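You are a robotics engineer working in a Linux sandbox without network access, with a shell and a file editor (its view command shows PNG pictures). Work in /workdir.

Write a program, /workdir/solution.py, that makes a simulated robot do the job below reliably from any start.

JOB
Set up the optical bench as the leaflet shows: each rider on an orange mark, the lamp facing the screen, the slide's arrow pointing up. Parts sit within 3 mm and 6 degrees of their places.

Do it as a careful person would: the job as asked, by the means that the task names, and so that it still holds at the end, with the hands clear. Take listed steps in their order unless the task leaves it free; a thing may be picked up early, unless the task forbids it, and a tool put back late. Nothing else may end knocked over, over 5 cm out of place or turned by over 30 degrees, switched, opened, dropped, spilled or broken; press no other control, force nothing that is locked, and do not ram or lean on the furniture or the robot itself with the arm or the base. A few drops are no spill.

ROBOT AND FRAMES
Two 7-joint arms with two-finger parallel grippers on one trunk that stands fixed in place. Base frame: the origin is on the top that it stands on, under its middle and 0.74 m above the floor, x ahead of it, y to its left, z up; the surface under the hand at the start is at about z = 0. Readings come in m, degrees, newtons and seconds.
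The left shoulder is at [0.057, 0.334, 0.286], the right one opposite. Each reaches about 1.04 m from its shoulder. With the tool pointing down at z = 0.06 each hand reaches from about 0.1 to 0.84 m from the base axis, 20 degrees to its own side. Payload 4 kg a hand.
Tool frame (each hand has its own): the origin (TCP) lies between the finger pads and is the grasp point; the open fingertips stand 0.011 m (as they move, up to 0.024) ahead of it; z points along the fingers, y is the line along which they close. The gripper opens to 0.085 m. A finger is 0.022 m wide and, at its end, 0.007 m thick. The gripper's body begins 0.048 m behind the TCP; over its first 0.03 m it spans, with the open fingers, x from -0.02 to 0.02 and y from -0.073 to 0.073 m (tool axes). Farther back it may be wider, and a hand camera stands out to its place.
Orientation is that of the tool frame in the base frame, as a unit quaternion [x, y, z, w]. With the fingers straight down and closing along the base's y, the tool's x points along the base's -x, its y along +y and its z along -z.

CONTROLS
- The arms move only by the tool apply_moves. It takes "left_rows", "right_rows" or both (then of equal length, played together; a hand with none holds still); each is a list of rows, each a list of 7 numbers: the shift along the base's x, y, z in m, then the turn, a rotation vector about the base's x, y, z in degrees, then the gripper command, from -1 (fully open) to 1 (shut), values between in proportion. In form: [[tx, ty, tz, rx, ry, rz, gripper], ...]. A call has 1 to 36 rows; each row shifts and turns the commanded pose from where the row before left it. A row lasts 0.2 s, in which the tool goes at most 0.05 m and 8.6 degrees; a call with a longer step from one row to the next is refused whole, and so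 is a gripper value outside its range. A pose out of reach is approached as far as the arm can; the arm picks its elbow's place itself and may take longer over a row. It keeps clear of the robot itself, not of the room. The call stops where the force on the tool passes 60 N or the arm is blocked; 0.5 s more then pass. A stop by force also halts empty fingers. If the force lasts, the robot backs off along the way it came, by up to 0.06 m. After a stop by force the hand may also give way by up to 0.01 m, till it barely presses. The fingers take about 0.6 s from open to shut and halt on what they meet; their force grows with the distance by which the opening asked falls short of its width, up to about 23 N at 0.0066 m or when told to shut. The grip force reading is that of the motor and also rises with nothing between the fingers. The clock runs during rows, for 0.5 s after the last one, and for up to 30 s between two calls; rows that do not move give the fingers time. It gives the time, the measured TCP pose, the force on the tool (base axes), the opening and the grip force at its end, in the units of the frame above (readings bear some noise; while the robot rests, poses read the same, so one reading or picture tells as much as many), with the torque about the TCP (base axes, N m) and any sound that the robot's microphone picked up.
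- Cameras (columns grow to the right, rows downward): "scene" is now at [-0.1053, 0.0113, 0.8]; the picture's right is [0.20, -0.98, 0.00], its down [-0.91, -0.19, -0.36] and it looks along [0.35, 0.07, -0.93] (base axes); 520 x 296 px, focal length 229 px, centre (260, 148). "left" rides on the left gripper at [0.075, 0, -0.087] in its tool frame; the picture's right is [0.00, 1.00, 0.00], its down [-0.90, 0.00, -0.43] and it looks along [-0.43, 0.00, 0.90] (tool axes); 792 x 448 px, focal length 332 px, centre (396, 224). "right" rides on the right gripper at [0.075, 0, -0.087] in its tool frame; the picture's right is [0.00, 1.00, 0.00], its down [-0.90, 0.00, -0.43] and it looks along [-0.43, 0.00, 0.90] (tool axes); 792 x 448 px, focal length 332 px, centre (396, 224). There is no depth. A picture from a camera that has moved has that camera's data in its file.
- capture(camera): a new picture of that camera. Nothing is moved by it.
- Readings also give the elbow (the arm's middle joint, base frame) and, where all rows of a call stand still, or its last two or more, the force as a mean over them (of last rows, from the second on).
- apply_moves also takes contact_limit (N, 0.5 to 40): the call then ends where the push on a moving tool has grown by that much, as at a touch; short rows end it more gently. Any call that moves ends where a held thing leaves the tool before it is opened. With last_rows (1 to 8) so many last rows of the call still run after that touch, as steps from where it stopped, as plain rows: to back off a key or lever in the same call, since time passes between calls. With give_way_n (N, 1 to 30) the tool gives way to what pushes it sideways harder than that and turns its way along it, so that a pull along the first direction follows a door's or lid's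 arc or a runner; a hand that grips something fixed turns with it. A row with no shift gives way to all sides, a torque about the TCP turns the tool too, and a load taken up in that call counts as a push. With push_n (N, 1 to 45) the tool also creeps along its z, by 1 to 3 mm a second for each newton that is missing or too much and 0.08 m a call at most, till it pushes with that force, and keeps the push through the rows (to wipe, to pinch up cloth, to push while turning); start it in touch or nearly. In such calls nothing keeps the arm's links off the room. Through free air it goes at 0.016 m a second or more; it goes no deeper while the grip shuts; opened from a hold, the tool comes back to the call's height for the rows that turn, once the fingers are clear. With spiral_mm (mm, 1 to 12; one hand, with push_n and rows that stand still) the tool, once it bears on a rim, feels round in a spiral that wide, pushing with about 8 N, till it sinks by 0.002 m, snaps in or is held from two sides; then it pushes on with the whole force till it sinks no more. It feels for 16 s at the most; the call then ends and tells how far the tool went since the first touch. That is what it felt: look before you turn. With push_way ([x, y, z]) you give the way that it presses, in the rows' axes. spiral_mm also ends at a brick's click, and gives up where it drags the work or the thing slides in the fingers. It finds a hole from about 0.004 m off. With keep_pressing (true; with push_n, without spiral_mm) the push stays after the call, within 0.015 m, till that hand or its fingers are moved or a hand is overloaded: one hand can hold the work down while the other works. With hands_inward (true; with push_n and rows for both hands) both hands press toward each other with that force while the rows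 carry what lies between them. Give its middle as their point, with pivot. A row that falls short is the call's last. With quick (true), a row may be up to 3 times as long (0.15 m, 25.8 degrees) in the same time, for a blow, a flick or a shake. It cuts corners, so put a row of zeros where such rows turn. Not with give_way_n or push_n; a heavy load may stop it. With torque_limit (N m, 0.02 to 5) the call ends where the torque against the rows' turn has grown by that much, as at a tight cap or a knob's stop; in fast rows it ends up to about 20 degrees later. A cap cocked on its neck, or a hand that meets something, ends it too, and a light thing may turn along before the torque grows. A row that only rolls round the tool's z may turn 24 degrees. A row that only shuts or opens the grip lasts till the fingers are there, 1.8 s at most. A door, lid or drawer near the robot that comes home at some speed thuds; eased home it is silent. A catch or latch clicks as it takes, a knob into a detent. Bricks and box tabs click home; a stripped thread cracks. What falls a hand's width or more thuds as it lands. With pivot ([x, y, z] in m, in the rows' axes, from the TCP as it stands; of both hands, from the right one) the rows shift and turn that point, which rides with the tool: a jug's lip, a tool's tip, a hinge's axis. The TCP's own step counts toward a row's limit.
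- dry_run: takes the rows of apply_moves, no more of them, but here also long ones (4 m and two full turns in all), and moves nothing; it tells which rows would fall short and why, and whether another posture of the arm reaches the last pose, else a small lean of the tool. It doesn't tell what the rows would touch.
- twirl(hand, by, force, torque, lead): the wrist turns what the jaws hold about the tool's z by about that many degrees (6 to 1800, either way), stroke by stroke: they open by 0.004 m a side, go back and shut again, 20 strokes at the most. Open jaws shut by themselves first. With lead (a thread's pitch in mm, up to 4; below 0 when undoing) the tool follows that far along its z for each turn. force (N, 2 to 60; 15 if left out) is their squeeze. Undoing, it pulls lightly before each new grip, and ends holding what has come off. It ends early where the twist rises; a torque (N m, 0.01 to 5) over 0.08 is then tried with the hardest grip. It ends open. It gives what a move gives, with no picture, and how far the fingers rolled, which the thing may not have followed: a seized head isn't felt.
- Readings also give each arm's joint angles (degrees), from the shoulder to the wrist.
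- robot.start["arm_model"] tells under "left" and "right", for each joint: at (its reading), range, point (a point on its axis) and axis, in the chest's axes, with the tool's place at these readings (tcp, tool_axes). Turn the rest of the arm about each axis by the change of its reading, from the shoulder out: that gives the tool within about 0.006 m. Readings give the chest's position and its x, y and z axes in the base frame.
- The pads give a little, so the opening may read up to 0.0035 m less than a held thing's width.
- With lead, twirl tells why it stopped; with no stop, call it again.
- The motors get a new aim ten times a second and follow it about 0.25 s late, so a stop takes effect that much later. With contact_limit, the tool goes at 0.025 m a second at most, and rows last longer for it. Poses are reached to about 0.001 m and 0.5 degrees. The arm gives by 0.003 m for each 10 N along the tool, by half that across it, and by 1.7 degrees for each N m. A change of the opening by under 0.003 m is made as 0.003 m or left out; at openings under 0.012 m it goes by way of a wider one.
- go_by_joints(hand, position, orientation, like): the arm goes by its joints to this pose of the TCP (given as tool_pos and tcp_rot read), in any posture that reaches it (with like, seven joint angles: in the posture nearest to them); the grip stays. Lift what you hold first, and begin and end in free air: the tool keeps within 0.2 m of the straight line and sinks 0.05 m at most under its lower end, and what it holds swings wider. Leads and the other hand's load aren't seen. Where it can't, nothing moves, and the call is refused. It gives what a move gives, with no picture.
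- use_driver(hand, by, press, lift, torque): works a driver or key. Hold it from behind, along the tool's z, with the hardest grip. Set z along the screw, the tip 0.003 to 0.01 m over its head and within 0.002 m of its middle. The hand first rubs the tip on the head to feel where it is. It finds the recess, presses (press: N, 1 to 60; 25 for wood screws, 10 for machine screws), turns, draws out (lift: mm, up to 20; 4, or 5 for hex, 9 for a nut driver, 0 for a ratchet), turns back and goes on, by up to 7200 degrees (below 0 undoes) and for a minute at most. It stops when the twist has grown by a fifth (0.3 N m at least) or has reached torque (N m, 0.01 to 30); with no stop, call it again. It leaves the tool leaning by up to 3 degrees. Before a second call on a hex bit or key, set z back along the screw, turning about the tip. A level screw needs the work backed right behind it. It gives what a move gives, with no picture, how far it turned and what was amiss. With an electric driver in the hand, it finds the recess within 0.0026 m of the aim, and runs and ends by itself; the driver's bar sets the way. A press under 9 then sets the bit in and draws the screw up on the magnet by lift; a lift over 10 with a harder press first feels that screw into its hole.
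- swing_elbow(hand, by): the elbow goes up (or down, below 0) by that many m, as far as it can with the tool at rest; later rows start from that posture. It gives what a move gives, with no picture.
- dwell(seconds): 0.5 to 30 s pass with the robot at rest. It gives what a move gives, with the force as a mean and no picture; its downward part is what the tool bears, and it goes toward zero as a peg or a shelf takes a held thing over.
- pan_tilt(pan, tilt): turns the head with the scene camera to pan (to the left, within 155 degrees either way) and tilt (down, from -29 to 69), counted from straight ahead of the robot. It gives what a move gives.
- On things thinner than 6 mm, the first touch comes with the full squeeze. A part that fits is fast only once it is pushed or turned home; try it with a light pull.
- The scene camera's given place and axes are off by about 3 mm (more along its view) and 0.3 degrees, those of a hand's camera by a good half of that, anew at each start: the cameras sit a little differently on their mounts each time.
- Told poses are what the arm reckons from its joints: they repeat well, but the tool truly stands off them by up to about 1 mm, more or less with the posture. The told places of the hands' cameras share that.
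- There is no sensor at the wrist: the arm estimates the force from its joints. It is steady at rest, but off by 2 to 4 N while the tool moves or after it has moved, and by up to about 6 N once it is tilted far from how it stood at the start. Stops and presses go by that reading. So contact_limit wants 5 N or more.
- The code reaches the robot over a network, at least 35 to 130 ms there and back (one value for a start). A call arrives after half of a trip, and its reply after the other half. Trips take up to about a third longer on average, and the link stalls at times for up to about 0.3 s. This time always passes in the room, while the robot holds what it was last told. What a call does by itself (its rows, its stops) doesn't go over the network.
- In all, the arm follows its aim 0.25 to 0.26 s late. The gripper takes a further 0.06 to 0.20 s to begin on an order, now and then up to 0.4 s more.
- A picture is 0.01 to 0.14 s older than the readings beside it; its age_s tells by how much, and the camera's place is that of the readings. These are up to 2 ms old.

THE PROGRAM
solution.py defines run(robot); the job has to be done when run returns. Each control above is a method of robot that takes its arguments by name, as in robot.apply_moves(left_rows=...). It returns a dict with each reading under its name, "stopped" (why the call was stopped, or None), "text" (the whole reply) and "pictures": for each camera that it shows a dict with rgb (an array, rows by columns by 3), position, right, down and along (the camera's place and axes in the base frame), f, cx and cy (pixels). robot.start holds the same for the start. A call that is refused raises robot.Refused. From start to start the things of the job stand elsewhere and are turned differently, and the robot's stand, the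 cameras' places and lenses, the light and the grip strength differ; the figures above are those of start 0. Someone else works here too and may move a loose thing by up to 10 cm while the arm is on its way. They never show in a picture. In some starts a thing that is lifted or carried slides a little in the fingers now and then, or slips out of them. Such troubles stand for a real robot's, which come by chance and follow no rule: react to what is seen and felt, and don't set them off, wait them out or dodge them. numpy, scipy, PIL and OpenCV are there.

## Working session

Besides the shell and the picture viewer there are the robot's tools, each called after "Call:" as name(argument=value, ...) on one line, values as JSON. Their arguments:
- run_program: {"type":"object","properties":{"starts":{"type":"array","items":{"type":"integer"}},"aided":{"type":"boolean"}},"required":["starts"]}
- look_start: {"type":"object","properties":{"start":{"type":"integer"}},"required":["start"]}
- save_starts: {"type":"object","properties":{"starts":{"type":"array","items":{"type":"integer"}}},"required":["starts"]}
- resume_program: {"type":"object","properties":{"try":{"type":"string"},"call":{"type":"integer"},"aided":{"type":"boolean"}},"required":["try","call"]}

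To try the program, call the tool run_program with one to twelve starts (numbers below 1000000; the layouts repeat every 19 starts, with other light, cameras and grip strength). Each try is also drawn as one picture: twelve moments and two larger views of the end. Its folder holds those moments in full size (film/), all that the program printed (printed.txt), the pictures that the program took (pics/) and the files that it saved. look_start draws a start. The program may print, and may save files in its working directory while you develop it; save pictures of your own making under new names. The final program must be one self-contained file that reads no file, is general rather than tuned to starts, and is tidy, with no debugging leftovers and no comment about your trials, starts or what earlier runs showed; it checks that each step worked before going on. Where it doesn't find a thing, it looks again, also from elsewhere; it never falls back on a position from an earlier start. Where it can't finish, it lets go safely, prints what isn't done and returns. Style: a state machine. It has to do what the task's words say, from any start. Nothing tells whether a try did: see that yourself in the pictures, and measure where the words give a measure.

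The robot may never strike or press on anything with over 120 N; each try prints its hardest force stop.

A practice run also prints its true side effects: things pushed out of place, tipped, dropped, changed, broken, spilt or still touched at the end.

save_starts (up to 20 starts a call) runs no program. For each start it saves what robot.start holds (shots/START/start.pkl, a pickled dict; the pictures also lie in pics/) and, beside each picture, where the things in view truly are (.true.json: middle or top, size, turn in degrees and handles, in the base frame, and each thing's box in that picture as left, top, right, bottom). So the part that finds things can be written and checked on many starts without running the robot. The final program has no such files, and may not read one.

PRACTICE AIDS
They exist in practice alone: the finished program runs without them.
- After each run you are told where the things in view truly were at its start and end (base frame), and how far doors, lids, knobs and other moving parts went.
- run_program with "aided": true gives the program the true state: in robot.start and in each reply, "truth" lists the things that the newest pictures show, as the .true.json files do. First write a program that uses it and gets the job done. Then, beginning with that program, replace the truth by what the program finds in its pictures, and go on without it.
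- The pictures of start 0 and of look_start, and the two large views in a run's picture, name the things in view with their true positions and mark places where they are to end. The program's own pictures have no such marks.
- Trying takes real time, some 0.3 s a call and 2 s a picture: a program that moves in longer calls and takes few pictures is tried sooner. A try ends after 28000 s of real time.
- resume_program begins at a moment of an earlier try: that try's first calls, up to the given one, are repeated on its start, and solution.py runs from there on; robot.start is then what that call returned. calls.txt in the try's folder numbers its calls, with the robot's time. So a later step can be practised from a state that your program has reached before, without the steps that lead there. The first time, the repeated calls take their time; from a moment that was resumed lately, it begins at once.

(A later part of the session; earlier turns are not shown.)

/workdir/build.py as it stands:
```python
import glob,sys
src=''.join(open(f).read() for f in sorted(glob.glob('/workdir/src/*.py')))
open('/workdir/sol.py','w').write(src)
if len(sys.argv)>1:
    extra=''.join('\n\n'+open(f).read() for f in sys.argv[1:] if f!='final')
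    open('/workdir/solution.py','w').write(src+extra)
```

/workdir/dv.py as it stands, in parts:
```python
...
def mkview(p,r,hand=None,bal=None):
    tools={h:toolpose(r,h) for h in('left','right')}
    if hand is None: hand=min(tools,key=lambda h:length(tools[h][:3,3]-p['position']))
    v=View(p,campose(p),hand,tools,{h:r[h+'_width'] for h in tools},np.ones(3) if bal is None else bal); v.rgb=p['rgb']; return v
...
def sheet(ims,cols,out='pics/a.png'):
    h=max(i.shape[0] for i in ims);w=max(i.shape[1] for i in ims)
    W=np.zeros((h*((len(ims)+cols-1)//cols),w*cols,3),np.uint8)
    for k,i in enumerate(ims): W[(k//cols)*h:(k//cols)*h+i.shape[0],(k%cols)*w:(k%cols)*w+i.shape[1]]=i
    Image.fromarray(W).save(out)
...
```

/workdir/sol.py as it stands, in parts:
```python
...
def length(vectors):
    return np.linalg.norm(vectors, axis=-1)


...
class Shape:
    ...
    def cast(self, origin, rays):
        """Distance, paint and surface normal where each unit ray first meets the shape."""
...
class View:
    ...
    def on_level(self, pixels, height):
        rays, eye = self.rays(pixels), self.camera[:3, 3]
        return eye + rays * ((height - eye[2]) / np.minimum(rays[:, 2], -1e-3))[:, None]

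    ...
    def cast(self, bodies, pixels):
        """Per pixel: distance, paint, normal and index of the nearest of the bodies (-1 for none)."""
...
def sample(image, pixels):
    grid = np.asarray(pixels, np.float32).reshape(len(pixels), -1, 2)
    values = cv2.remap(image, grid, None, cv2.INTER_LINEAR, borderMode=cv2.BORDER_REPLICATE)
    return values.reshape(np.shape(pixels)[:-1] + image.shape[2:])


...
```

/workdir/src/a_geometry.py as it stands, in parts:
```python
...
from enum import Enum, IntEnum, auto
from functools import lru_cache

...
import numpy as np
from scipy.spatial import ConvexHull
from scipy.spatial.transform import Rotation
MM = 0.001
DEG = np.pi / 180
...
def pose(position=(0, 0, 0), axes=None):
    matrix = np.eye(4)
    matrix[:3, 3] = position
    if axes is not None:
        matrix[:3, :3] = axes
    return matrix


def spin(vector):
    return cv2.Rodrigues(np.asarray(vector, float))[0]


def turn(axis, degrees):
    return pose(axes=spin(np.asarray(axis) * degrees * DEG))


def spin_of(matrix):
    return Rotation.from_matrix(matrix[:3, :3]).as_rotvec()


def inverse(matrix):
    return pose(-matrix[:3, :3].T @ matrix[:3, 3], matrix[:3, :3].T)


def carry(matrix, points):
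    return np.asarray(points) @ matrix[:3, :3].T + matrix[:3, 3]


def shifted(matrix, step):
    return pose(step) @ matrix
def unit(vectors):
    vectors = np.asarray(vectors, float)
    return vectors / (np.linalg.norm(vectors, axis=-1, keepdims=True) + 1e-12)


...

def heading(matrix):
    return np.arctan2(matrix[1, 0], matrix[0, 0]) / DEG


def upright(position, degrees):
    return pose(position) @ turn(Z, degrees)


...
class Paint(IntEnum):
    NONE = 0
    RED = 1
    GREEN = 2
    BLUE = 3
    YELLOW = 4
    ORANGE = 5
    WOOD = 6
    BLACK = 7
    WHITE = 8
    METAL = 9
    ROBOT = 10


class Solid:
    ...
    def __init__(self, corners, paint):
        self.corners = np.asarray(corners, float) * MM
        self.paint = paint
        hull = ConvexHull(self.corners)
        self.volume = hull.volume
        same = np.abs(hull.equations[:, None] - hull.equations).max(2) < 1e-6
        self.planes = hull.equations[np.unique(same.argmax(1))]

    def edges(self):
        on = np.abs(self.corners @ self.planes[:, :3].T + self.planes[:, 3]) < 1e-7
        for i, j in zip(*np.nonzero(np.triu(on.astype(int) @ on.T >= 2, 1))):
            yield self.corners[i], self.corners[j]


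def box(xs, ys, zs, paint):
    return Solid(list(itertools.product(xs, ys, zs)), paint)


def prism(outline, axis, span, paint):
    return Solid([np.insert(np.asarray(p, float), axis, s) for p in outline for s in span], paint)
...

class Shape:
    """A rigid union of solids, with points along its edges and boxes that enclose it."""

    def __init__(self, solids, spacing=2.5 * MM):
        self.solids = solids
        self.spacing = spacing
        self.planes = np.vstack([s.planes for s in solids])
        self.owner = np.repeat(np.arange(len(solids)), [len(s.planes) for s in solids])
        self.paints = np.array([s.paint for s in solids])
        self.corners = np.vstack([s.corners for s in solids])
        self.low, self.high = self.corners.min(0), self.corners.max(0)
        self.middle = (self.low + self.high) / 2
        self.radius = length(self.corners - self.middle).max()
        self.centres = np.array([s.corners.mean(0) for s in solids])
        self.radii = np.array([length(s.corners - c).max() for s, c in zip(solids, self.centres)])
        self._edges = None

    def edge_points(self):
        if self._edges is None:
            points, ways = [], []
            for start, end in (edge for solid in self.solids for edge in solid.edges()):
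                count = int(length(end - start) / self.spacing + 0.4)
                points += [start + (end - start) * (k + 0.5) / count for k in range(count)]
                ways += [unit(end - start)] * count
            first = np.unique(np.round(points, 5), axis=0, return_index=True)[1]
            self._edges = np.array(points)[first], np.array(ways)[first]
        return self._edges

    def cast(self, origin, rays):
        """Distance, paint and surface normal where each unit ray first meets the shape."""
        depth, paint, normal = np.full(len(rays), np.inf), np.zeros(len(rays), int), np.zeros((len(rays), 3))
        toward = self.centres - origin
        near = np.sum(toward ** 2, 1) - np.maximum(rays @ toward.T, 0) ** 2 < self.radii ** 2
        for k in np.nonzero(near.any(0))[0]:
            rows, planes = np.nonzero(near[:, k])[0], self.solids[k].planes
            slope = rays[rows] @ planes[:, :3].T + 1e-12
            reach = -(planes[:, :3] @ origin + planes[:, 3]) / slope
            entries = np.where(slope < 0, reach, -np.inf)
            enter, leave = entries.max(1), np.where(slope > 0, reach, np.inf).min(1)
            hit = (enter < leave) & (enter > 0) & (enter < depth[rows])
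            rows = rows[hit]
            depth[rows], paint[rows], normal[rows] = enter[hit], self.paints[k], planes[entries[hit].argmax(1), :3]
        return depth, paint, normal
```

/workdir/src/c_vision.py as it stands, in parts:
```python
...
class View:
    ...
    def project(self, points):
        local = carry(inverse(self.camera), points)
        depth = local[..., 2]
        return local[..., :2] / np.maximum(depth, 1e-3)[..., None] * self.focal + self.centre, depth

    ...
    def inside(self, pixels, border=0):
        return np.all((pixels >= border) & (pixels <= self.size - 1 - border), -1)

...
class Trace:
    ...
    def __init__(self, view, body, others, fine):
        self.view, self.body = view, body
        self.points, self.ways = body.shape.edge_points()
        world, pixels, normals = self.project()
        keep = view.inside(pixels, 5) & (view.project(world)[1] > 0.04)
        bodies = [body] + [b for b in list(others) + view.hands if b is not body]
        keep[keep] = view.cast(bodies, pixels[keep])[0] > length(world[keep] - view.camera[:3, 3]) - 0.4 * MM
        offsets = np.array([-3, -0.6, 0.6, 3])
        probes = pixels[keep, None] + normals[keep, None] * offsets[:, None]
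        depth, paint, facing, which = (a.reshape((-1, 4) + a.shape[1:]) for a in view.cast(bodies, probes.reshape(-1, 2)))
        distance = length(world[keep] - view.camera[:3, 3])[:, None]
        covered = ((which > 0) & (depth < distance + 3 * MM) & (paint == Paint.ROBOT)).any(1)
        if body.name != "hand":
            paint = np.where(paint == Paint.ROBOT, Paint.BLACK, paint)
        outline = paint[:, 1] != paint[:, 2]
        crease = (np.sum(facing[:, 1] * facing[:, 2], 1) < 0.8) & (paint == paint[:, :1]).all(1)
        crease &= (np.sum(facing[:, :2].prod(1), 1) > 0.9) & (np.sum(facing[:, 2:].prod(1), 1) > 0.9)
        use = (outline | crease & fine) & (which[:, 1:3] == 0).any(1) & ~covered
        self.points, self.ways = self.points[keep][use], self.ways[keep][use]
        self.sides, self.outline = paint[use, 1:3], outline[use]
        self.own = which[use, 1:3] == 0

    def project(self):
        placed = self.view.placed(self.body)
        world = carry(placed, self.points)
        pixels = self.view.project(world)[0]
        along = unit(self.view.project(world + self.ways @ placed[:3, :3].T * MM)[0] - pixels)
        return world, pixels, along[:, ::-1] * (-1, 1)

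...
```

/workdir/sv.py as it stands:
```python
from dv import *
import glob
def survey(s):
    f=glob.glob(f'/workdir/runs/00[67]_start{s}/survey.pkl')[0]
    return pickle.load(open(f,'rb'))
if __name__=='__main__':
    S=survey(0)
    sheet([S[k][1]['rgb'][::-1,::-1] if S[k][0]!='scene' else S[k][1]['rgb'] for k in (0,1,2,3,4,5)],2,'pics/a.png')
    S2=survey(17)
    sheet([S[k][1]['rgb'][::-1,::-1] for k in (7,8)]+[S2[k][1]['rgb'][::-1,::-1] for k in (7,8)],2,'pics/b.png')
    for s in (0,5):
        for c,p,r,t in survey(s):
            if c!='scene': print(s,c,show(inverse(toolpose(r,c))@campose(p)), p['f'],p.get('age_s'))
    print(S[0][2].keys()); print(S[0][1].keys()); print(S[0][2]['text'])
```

```bash
cd /workdir && cut -c1-230 runs/008_start3/log.txt | grep -v -E "^(left_|chest|head|right_(mom|wid|grip|elb|tcp))"; python -c "
from dv import *
sheet([np.array(Image.open('runs/008_start3/'+f+'.png'))[::-1,::-1] for f in 'rl'],2)"
```

```text
[0. 0. 0.] [0. 0. 0.] 1 {} err [0. 0. 0.] [0.   0.11 0.  ] F [0.5, -0.1, 0.8] t 0.8 None
[0. 0. 0.] [0. 0. 0.] 1 {} err [ 0.   0.  -0.1] [0. 0. 0.] F [0.4, -0.1, 0.8] t 0.7 None
[0.3 0.  0. ] [0. 0. 0.] 1 {} err [-0.3  0.   0.1] [0. 0. 0.] F [0.5, -0.1, 0.8] t 0.8 None
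[0.3 0.  0. ] [0. 0. 0.] 1 {} err [-0.3  0.   0. ] [0. 0. 0.] F [0.5, -0.1, 0.8] t 0.8 None
[0.  0.5 0. ] [0. 0. 0.] 1 {} err [ 0.4  0.  -0.2] [-0.11  0.11  0.  ] F [0.4, 0.4, 0.2] t 0.7 None
[ 0.  -0.5  0. ] [0. 0. 0.] 1 {} err [0.1 0.4 0.3] [ 0.11 -0.11  0.  ] F [0.5, 0.5, 0.3] t 0.8 None
[1. 0. 0.] [0. 0. 0.] 1 {} err [ 0.1  0.2 -0.1] [-0.11  0.11  0.  ] F [0.5, 0.1, 0.2] t 0.8 None
[-1.  0.  0.] [0. 0. 0.] 1 {} err [-0.1 -0.3 -0.2] [ 0.11 -0.11  0.  ] F [0.7, -0.2, 0.4] t 0.8 None
[0. 3. 0.] [0. 0. 0.] 1 {} err [-0.1  0.   0.3] [-0.11  0.   -0.  ] F [0.3, -0.4, 0.0] t 0.7 None
[ 0. -3.  0.] [0. 0. 0.] 1 {} err [ 0.2 -0.  -0.1] [ 0.11 -0.    0.  ] F [0.0, 0.0, 0.6] t 0.8 None
[ 0.  0. -3.] [0. 0. 0.] 1 {} err [ 0.1  0.2 -0. ] [0. 0. 0.] F [1.0, -0.4, 1.1] t 0.7 None
[ 0.  0. -3.] [0. 0. 0.] 1 {} err [ 0.1 -0.1 -0.2] [-0.11  0.11  0.  ] F [0.7, -0.5, 1.0] t 0.8 None
[  0.   0. -10.] [0. 0. 0.] 1 {} err [-1.1 -0.3 -0.2] [0. 0. 0.] F [1.4, -0.6, 1.5] t 0.8 None
[  0.   0. -10.] [0. 0. 0.] 1 {} err [ 0.2  0.5 -0.3] [0. 0. 0.] F [0.4, -0.4, 0.8] t 0.8 None
[ 0.  0. 26.] [0. 0. 0.] 1 {} err [ 0.  -0.3  1.3] [ 0.11 -0.11  0.  ] F [-0.3, 0.4, 0.3] t 0.7 None
[0. 0. 0.] [0.3 0.  0. ] 1 {} err [ 0.1  0.  -0.6] [-0.3  0.   0. ] F [-0.1, 0.6, 0.4] t 0.8 None
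[0. 0. 0.] [0.  0.5 0. ] 1 {} err [ 1.2 -0.1  0.1] [0.34 0.07 0.  ] F [-0.6, 0.6, 1.4] t 0.8 None
[0. 0. 0.] [0. 0. 1.] 1 {} err [-0.8  0.1 -0.1] [ 0.   -0.    0.03] F [-0.6, 1.0, 0.9] t 0.7 None
[0. 0. 0.] [ 0.  0. -1.] 1 {} err [ 0.1  0.  -0.3] [-0.    0.   -0.03] F [0.0, 0.8, 0.9] t 0.8 None
[  0.   0. -30.] [0. 0. 0.] 6 {} err [-0.1 -0.6 -0.6] [-0.11  0.11  0.  ] F [-0.1, 0.4, 1.1] t 1.8 None
[ 0.  0. 30.] [0. 0. 0.] 6 {} err [-0.1  0.1  1. ] [ 0.11 -0.11 -0.  ] F [-0.3, -0.2, 0.6] t 1.7 None
[  0.   0. -30.] [0. 0. 0.] 6 {} err [ 0.   0.2 -0.2] [-0.11  0.11  0.  ] F [1.4, 0.0, 1.0] t 1.8 None
[ 0.  0. 30.] [0. 0. 0.] 6 {} err [0.  0.1 0. ] [ 0.11 -0.11 -0.  ] F [0.3, 0.1, 0.1] t 1.8 None
[  0.   0. -30.] [0. 0. 0.] 6 {'contact_limit': 5} err [-0.3 -0.5 -0.5] [-0.11  0.11  0.  ] F [1.1, -0.2, 0.0] t 1.7 None
[ 0.  0. 30.] [0. 0. 0.] 6 {'contact_limit': 3} err [0.2 0.2 0.8] [ 0.11 -0.11 -0.  ] F [0.1, -0.1, -1.4] t 1.8 None
[  0.   0. -30.] [0. 0. 0.] 6 {'contact_limit': 5} err [ 0.2  0.2 -1. ] [-0.11  0.11  0.  ] F [0.1, 0.1, 0.7] t 1.8 None
[ 0.  0. 30.] [0. 0. 0.] 6 {'contact_limit': 3} err [-0.2  0.   0.8] [ 0.11 -0.11 -0.  ] F [-0.3, -0.5, 0.5] t 1.8 None
[  0.   0. -10.] [0. 0. 0.] 5 {'contact_limit': 5} err [-0.4  0.4 -0.6] [-0.11  0.11  0.  ] F [-0.2, 0.3, 0.6] t 1.5 None
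[ 0.  0. -5.] [0. 0. 0.] 5 {'contact_limit': 5} err [0.5 0.  0.6] [ 0.11 -0.11 -0.  ] F [-0.4, 1.2, 1.1] t 1.6 None
[ 0.  0. 15.] [0. 0. 0.] 3 {} err [0.  0.  0.3] [0. 0. 0.] F [-1.3, 0.3, 0.1] t 1.1 None
[60.  0.  0.] [0. 0. 0.] 2 {} err [ 0.4 -0.5 -0.5] [-0.    0.11  0.  ] F [-0.2, 0.2, 0.9] t 1.2 None
[0. 0. 0.] [0. 0. 0.] 3 {} err [-0.2  0.   0. ] [ 0.   -0.11 -0.  ] F [-0.2, 0.2, 1.0] t 1.1 None
[-60.   0.   0.] [0. 0. 0.] 12 {} err [-0.5  0.3 -0.4] [0. 0. 0.] F [1.0, -0.6, 1.6] t 3.0 None
[0. 0. 0.] [0. 0. 0.] 3 {} err [ 0.3 -0.1 -0.2] [0. 0. 0.] F [1.1, -0.6, 1.6] t 1.2 None
clock: 42.6
right_tool_pos: [0.3303, -0.0997, 0.2194]
right_force: [1.1, -0.5, 1.6]
right_mean force: [1.07, -0.55, 1.61]
right_joint angles: [22.8, 13.6, -20.5, 109.4, 4.7, 58.0, 134.8]
clock: 55.9
right_tool_pos: [0.3396, -0.0799, 0.3298]
right_force: [0.0, -1.0, 0.8]
right_joint angles: [1.0, 1.5, -5.0, 118.8, -50.9, 65.1, 108.8]
right joints allow a turn about the tool's z of: [280.0, -60.0]
[ 0. 15. -6.] [0. 0. 0.] 2 {'contact_limit': 8} err [0.8 0.1 0.7] [-0.14 -0.07 -0.03] F [0.5, -0.1, 0.9] t 1.2 None
[ 0.34 -0.06  0.32] 
[ 0. 15. -6.] [0. 0. 0.] 2 {'contact_limit': 8} err [-1.  -0.1 -0.6] [0.11 0.04 0.11] F [0.8, -1.0, 2.2] t 1.2 None
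[ 0.34 -0.05  0.32] 
[ 0. 15. -6.] [0. 0. 0.] 2 {'contact_limit': 8} err [0.3 0.4 0.7] [0. 0. 0.] F [0.4, -0.9, 0.7] t 1.2 None
[ 0.34 -0.03  0.31] 
[ 0. 15. -6.] [0. 0. 0.] 2 {'contact_limit': 8} err [-0.2  0.3 -0.6] [0. 0. 0.] F [1.4, -0.7, 1.1] t 1.3 None
[ 0.34 -0.02  0.31] 
[ 0. 15. -6.] [0. 0. 0.] 2 {'contact_limit': 8} err [ 0.7 -0.4  0.6] [-0.11 -0.04 -0.11] F [1.6, -1.2, 0.6] t 1.2 None
[ 0.34 -0.    0.3 ] 
[ 0. 15. -6.] [0. 0. 0.] 2 {'contact_limit': 8} err [-1.1  0.5  0.2] [0.11 0.04 0.11] F [2.0, -1.6, 2.0] t 1.2 None
[0.34 0.01 0.29] 
```

View /workdir/pics/a.png

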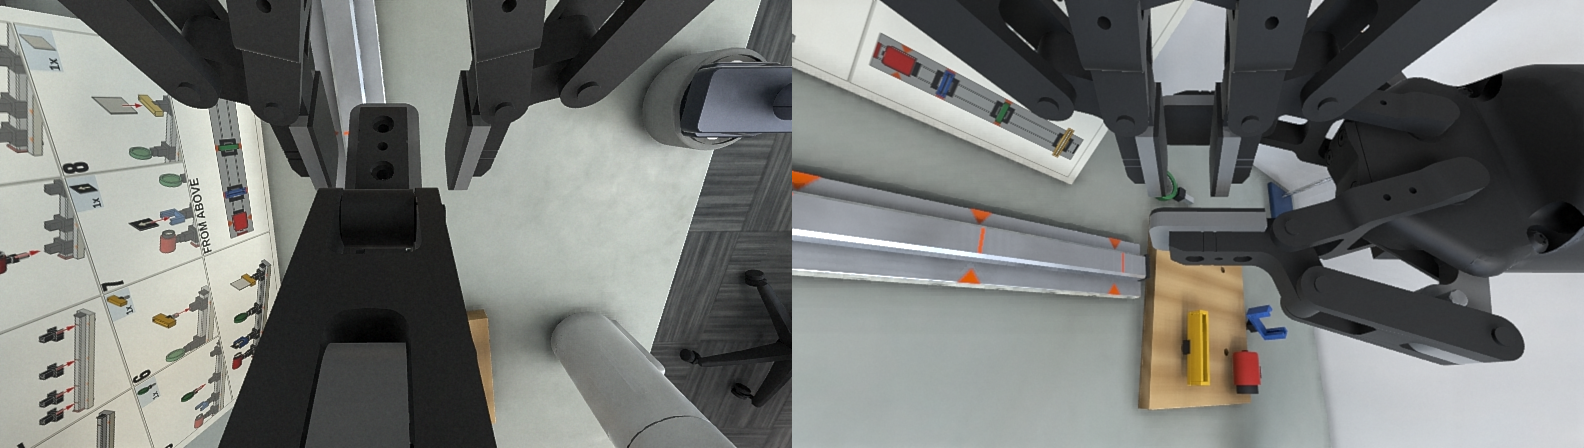

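```bash
cd /workdir && cat > t7.py <<'E'
from sv import *
rows={}
def table(v):
    g=np.mgrid[0:792:8,0:448:8].reshape(2,-1).T.astype(float)
    P=v.on_level(g,0); ok=(P[:,0]>0.1)&(P[:,0]<0.65)&(abs(P[:,1])<0.55)&(v.cast(v.hands,g)[3]<0)
    c=sample(v.colour,g[ok]); ch=np.log((c[:,[0,2]]+3)/(c[:,[1]]+3))
    m=np.median(ch[length(ch)<0.35],0)
    for k in range(4): m=np.median(ch[length(ch-m)<0.08],0)
    return np.median(c[length(ch-m)<0.06],0)
for s in range(19):
    S=survey(s); o=[]
    for c,p,r,t in S[:6]:
        v=mkview(p,r,c); tb=table(v); o.append(tb)
    o=np.array(o); print(s,'R',o[[0,2,3],1],np.log(o[[0,2,3]][:,[0,2]]/o[[0,2,3]][:,[1]]).ravel(),'L',o[[1,4,5],1],np.log(o[[1,4,5]][:,[0,2]]/o[[1,4,5]][:,[1]]).ravel())
print([ (t['name'],{k:v for k,v in t.items() if k!='name'}) for t in S[0][3] if 'leaf' in t['name'] or 'retort' in t['name']])
E
python t7.py
```

```text
0 R [121. 135. 124.] [ 0.   -0.08  0.01 -0.07  0.   -0.08] L [149. 164. 138.] [-0.08 -0.04 -0.09 -0.03 -0.09 -0.04]
1 R [120. 117. 131.] [-0.04 -0.03 -0.04 -0.03 -0.05 -0.02] L [121. 137. 122.] [-0.03 -0.06 -0.02 -0.05 -0.02 -0.05]
2 R [129. 129. 131.] [-0.05 -0.05 -0.06 -0.04 -0.05 -0.03] L [117. 122. 115.] [-0.2   0.05 -0.2   0.06 -0.2   0.06]
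3 R [131. 140. 131.] [-0.04 -0.05 -0.04 -0.04 -0.05 -0.05] L [131. 133. 127.] [-0.05 -0.02 -0.05 -0.02 -0.04 -0.02]
4 R [123. 140. 128.] [-0.04 -0.02 -0.04 -0.02 -0.04 -0.02] L [125. 127. 135.] [-0.02 -0.04 -0.02 -0.04 -0.03 -0.05]
5 R [121. 126. 124.] [-0.06 -0.01 -0.07 -0.02 -0.06 -0.01] L [118. 121. 122.] [-0.02 -0.07 -0.02 -0.06 -0.01 -0.06]
6 R [112. 127. 126.] [-0.02 -0.06 -0.02 -0.06 -0.02 -0.06] L [122. 133. 137.] [ 0.01 -0.06  0.   -0.07  0.01 -0.06]
7 R [123. 126. 121.] [ 0.03 -0.1   0.02 -0.11  0.03 -0.1 ] L [126. 128. 123.] [-0.05 -0.04 -0.04 -0.03 -0.05 -0.03]
8 R [129. 127. 124.] [-0.07  0.01 -0.07  0.01 -0.08  0.02] L [133. 130. 121.] [-0.03 -0.05 -0.03 -0.05 -0.03 -0.05]
9 R [120. 107. 118.] [-0.03 -0.04 -0.04 -0.04 -0.04 -0.03] L [139. 145. 138.] [-0.01 -0.06 -0.01 -0.06 -0.01 -0.06]
10 R [109. 121. 114.] [-0.02 -0.08 -0.02 -0.08 -0.03 -0.07] L [119. 129. 126.] [ 0.   -0.08 -0.01 -0.08  0.   -0.07]
11 R [126. 133. 134.] [-0.07 -0.05 -0.07 -0.05 -0.08 -0.05] L [130. 137. 132.] [-0.01 -0.08 -0.01 -0.08 -0.01 -0.07]
12 R [122. 131. 133.] [-0.04 -0.03 -0.05 -0.03 -0.05 -0.03] L [127. 136. 126.] [-0.04 -0.03 -0.05 -0.02 -0.04 -0.03]
13 R [112. 115. 123.] [-0.04 -0.04 -0.04 -0.04 -0.03 -0.03] L [112. 122. 115.] [-0.02 -0.06 -0.02 -0.06 -0.02 -0.06]
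14 R [115. 126. 129.] [-0.04 -0.04 -0.05 -0.05 -0.06 -0.05] L [139. 146. 145.] [-0.01 -0.04 -0.02 -0.04 -0.01 -0.04]
15 R [134. 129. 140.] [-0.08  0.01 -0.08  0.01 -0.07  0.01] L [118. 115. 126.] [-0.01 -0.07 -0.01 -0.07 -0.02 -0.07]
16 R [119. 124. 112.] [ 0.02 -0.09  0.03 -0.08  0.03 -0.08] L [134. 141. 123.] [-0.04 -0.06 -0.04 -0.05 -0.04 -0.06]
17 R [89. 90. 86.] [-0.02 -0.05 -0.02 -0.05 -0.02 -0.05] L [111. 113. 125.] [-0.01 -0.01 -0.02 -0.01 -0.01 -0.01]
18 R [112. 113. 117.] [-0.04 -0.04 -0.05 -0.05 -0.04 -0.03] L [114. 110. 111.] [ 0.   -0.08  0.   -0.09  0.   -0.08]
[('optics leaflet', {'centre': [0.561, 0.051, 0.133], 'size': [0.42, 0.193, 0.265], 'yaw': -88.0, 'tilt': 0, 'foot_top_z': [0.0, 0.265]})]
```

```bash
cd /workdir && df -h . | tail -1 && ls runs/007_start12/pics | head -4 && python - <<'E'
import re
s=open('src/a_geometry.py').read()
s=s.replace('''def spin(vector):
    return cv2.Rodrigues(np.asarray(vector, float))[0]
''','''def poses(positions, axes):
    matrices = np.tile(np.eye(4), (len(axes), 1, 1))
    matrices[:, :3, 3], matrices[:, :3, :3] = positions, axes
    return matrices


def spin(vectors):
    return Rotation.from_rotvec(vectors).as_matrix()
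''')
s=s.replace('''def carry(matrix, points):
    return np.asarray(points) @ matrix[:3, :3].T + matrix[:3, 3]
''','''def carry(matrix, points):
    """The points as moved by one pose, or by each of a stack of poses."""
    shift = matrix[:3, 3] if matrix.ndim == 2 else matrix[:, None, :3, 3]
    return np.asarray(points) @ np.swapaxes(matrix[..., :3, :3], -1, -2) + shift
''')
s=s.replace('''def heading(matrix):
    return np.arctan2(matrix[1, 0], matrix[0, 0]) / DEG


def upright(position, degrees):
    return pose(position) @ turn(Z, degrees)
''','''def between(first, second, share):
    """The pose that lies this share of the way from the first to the second."""
    return pose(first[:3, 3] + (second[:3, 3] - first[:3, 3]) * share,
                spin(spin_of(second @ inverse(first)) * share) @ first[:3, :3])


def upright(position, degrees):
    return pose(position) @ turn(Z, degrees)


def facing(position, along, downward):
    """A pose with its z along the given way and its y as near as can be to the other one."""
    along = unit(along)
    right = unit(np.cross(downward, along))
    return pose(position, np.c_[right, np.cross(along, right), along])


def spread_directions(count):
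    heights, angles = np.linspace(1, -1, 2 * count + 1)[1::2], np.arange(count) * np.pi * (3 - np.sqrt(5))
    return np.c_[np.sqrt(1 - heights ** 2)[:, None] * np.c_[np.cos(angles), np.sin(angles)], heights]


def lattice(*axes):
    return np.stack(np.meshgrid(*axes, indexing="ij"), -1)
''')
s=s.replace('''    ROBOT = 10
''','''    ROBOT = 10
    MIXED = 11
''')
s=s.replace('''        self.volume = hull.volume
''','''        self.triangles = self.corners[hull.simplices]
''')
s=s.replace('''            yield self.corners[i], self.corners[j]
''','''            yield self.corners[i], self.corners[j]

    def skin(self, spacing):
        for a, b, c in self.triangles:
            count = int(max(length(b - a), length(c - a), length(c - b)) / spacing) + 1
            i, j = np.triu_indices(count + 1)
            yield a + np.outer(i / count, b - a) + np.outer((j - i) / count, c - a)
''')
a=s.index('class Shape:'); b=s.index('    def cast(self, origin, rays):')
s=s[:a]+'''class Shape:
    """A rigid union of solids."""

    def __init__(self, solids, spacing=2.5 * MM):
        self.solids, self.spacing = solids, spacing
        self.planes = np.vstack([s.planes for s in solids])
        self.firsts = np.cumsum([0] + [len(s.planes) for s in solids[:-1]])
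        self.paints = np.array([s.paint for s in solids])
        self.corners = np.vstack([s.corners for s in solids])
        self.low, self.high = self.corners.min(0), self.corners.max(0)
        self.middle = (self.low + self.high) / 2
        self.radius = length(self.corners - self.middle).max()
        self.centres = np.array([s.corners.mean(0) for s in solids])
        self.radii = np.array([length(s.corners - c).max() for s, c in zip(solids, self.centres)])

    @cached_property
    def edge_points(self):
        """Points along the edges, and the way each edge runs."""
        points, ways = [], []
        for start, end in (edge for solid in self.solids for edge in solid.edges()):
            count = int(length(end - start) / self.spacing + 0.4)
            points += [start + (end - start) * (k + 0.5) / count for k in range(count)]
            ways += [unit(end - start)] * count
        first = np.unique(np.round(points, 5), axis=0, return_index=True)[1]
        return np.array(points)[first], np.array(ways)[first]

    @cached_property
    def skin(self):
        """Points all over the surface, about two spacings apart."""
        points = np.vstack([self.corners] + [p for solid in self.solids for p in solid.skin(2 * self.spacing)])
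        points = points[np.unique(np.round(points / (2 * self.spacing)), axis=0, return_index=True)[1]]
        return points[self.distance(points) > -0.5 * MM]

    @cached_property
    def aspects(self):
        """Directions all round and, as seen from each, evenly spread points with their paints."""
        directions, seen = spread_directions(150), []
        steps = np.arange(-self.radius, self.radius, 3 * MM)
        for direction in directions:
            eye = self.middle + direction * 0.3
            screen = facing(self.middle, -direction, (0.3, 0.5, 0.8))
            rays = unit(carry(screen, lattice(steps, steps, [0]).reshape(-1, 3)) - eye)
            depth, paint, _ = self.cast(eye, rays)
            seen.append(np.c_[eye + rays * np.minimum(depth, 1)[:, None], paint][paint > 0])
        most = max(map(len, seen))
        table = np.array([np.pad(rows, ((0, most - len(rows)), (0, 0))) for rows in seen], np.float32)
        return directions, table[..., :3], table[..., 3].astype(int)

    def distance(self, points, within=0.03):
        """No more than each point's distance from the surface; below 0 inside. Beyond within it is rough."""
        result = np.maximum(self.low - points, points - self.high).max(-1)
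        near = result < within
        heights = points[near] @ self.planes[:, :3].T + self.planes[:, 3]
        result[near] = np.maximum(result[near], np.maximum.reduceat(heights, self.firsts, 1).min(1))
        return result

'''+s[b:]
s=s.replace('from functools import lru_cache','from functools import cached_property, lru_cache').replace('from scipy.spatial import ConvexHull','from scipy import ndimage\nfrom scipy.spatial import ConvexHull')
open('src/a_geometry.py','w').write(s)
s=open('src/c_vision.py').read()
s=s.replace('body.shape.edge_points()','body.shape.edge_points')
open('src/c_vision.py','w').write(s)
E
python build.py; cat > t8.py <<'E'
from sv import *
import time
for f in (lamp_shape,lens_shape,screen_shape,rider_shape):
    t=time.time(); sh=f(); print(sh.skin.shape,sh.aspects[1].shape,time.time()-t)
# leaflet geometry and order
ims=[]
for s in range(19):
    S=survey(s); L=[t for c,p,r,T in S for t in T if 'leaf' in t['name']][0]
    best=None
    for c,p,r,t in S[:6]:
        v=mkview(p,r,c); T=upright(L['centre'][:2]+[0],L['yaw']+90)@pose((-0.0965,0,0))@turn(Y,27)
        q=carry(T,np.c_[np.zeros(9),np.linspace(-0.19,-0.02,9),np.full(9,0.035)]); px=v.project(q)[0]
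        sc=(v.inside(px)&(v.cast(v.hands,px)[3]<0)).sum()-length(v.camera[:3,3]-q[4])
        if best is None or sc>best[0]: best=(sc,v,T)
    v,T=best[1:]
    U,V=np.meshgrid(np.arange(20,-230,-0.8),np.arange(90,-15,-0.8)); P=np.stack([0*U,U,V],-1)
    ims.append(cv2.remap(v.rgb,v.project(carry(T,P*MM))[0].astype(np.float32),None,cv2.INTER_CUBIC))
    if s in(0,5,9): print(L)
sheet(ims,5)
E
python t8.py
```

```text
/dev/vda        252G  1.9G   80G   3% /
000_left.json
000_left.png
000_right.json
000_right.png
(586, 3) (150, 363, 3) 0.1573014259338379
(339, 3) (150, 256, 3) 0.2469921112060547
(255, 3) (150, 627, 3) 0.0944361686706543
(414, 3) (150, 270, 3) 0.13811016082763672
{'name': 'optics leaflet', 'centre': [0.567, 0.032, 0.133], 'size': [0.42, 0.193, 0.265], 'yaw': -91.0, 'tilt': 0, 'foot_top_z': [0.0, 0.265]}
{'name': 'optics leaflet', 'centre': [0.581, 0.013, 0.133], 'size': [0.42, 0.193, 0.265], 'yaw': -90.0, 'tilt': 0, 'foot_top_z': [0.0, 0.265]}
{'name': 'optics leaflet', 'centre': [0.581, 0.051, 0.133], 'size': [0.42, 0.193, 0.265], 'yaw': -90.0, 'tilt': 0, 'foot_top_z': [0.0, 0.265]}
```

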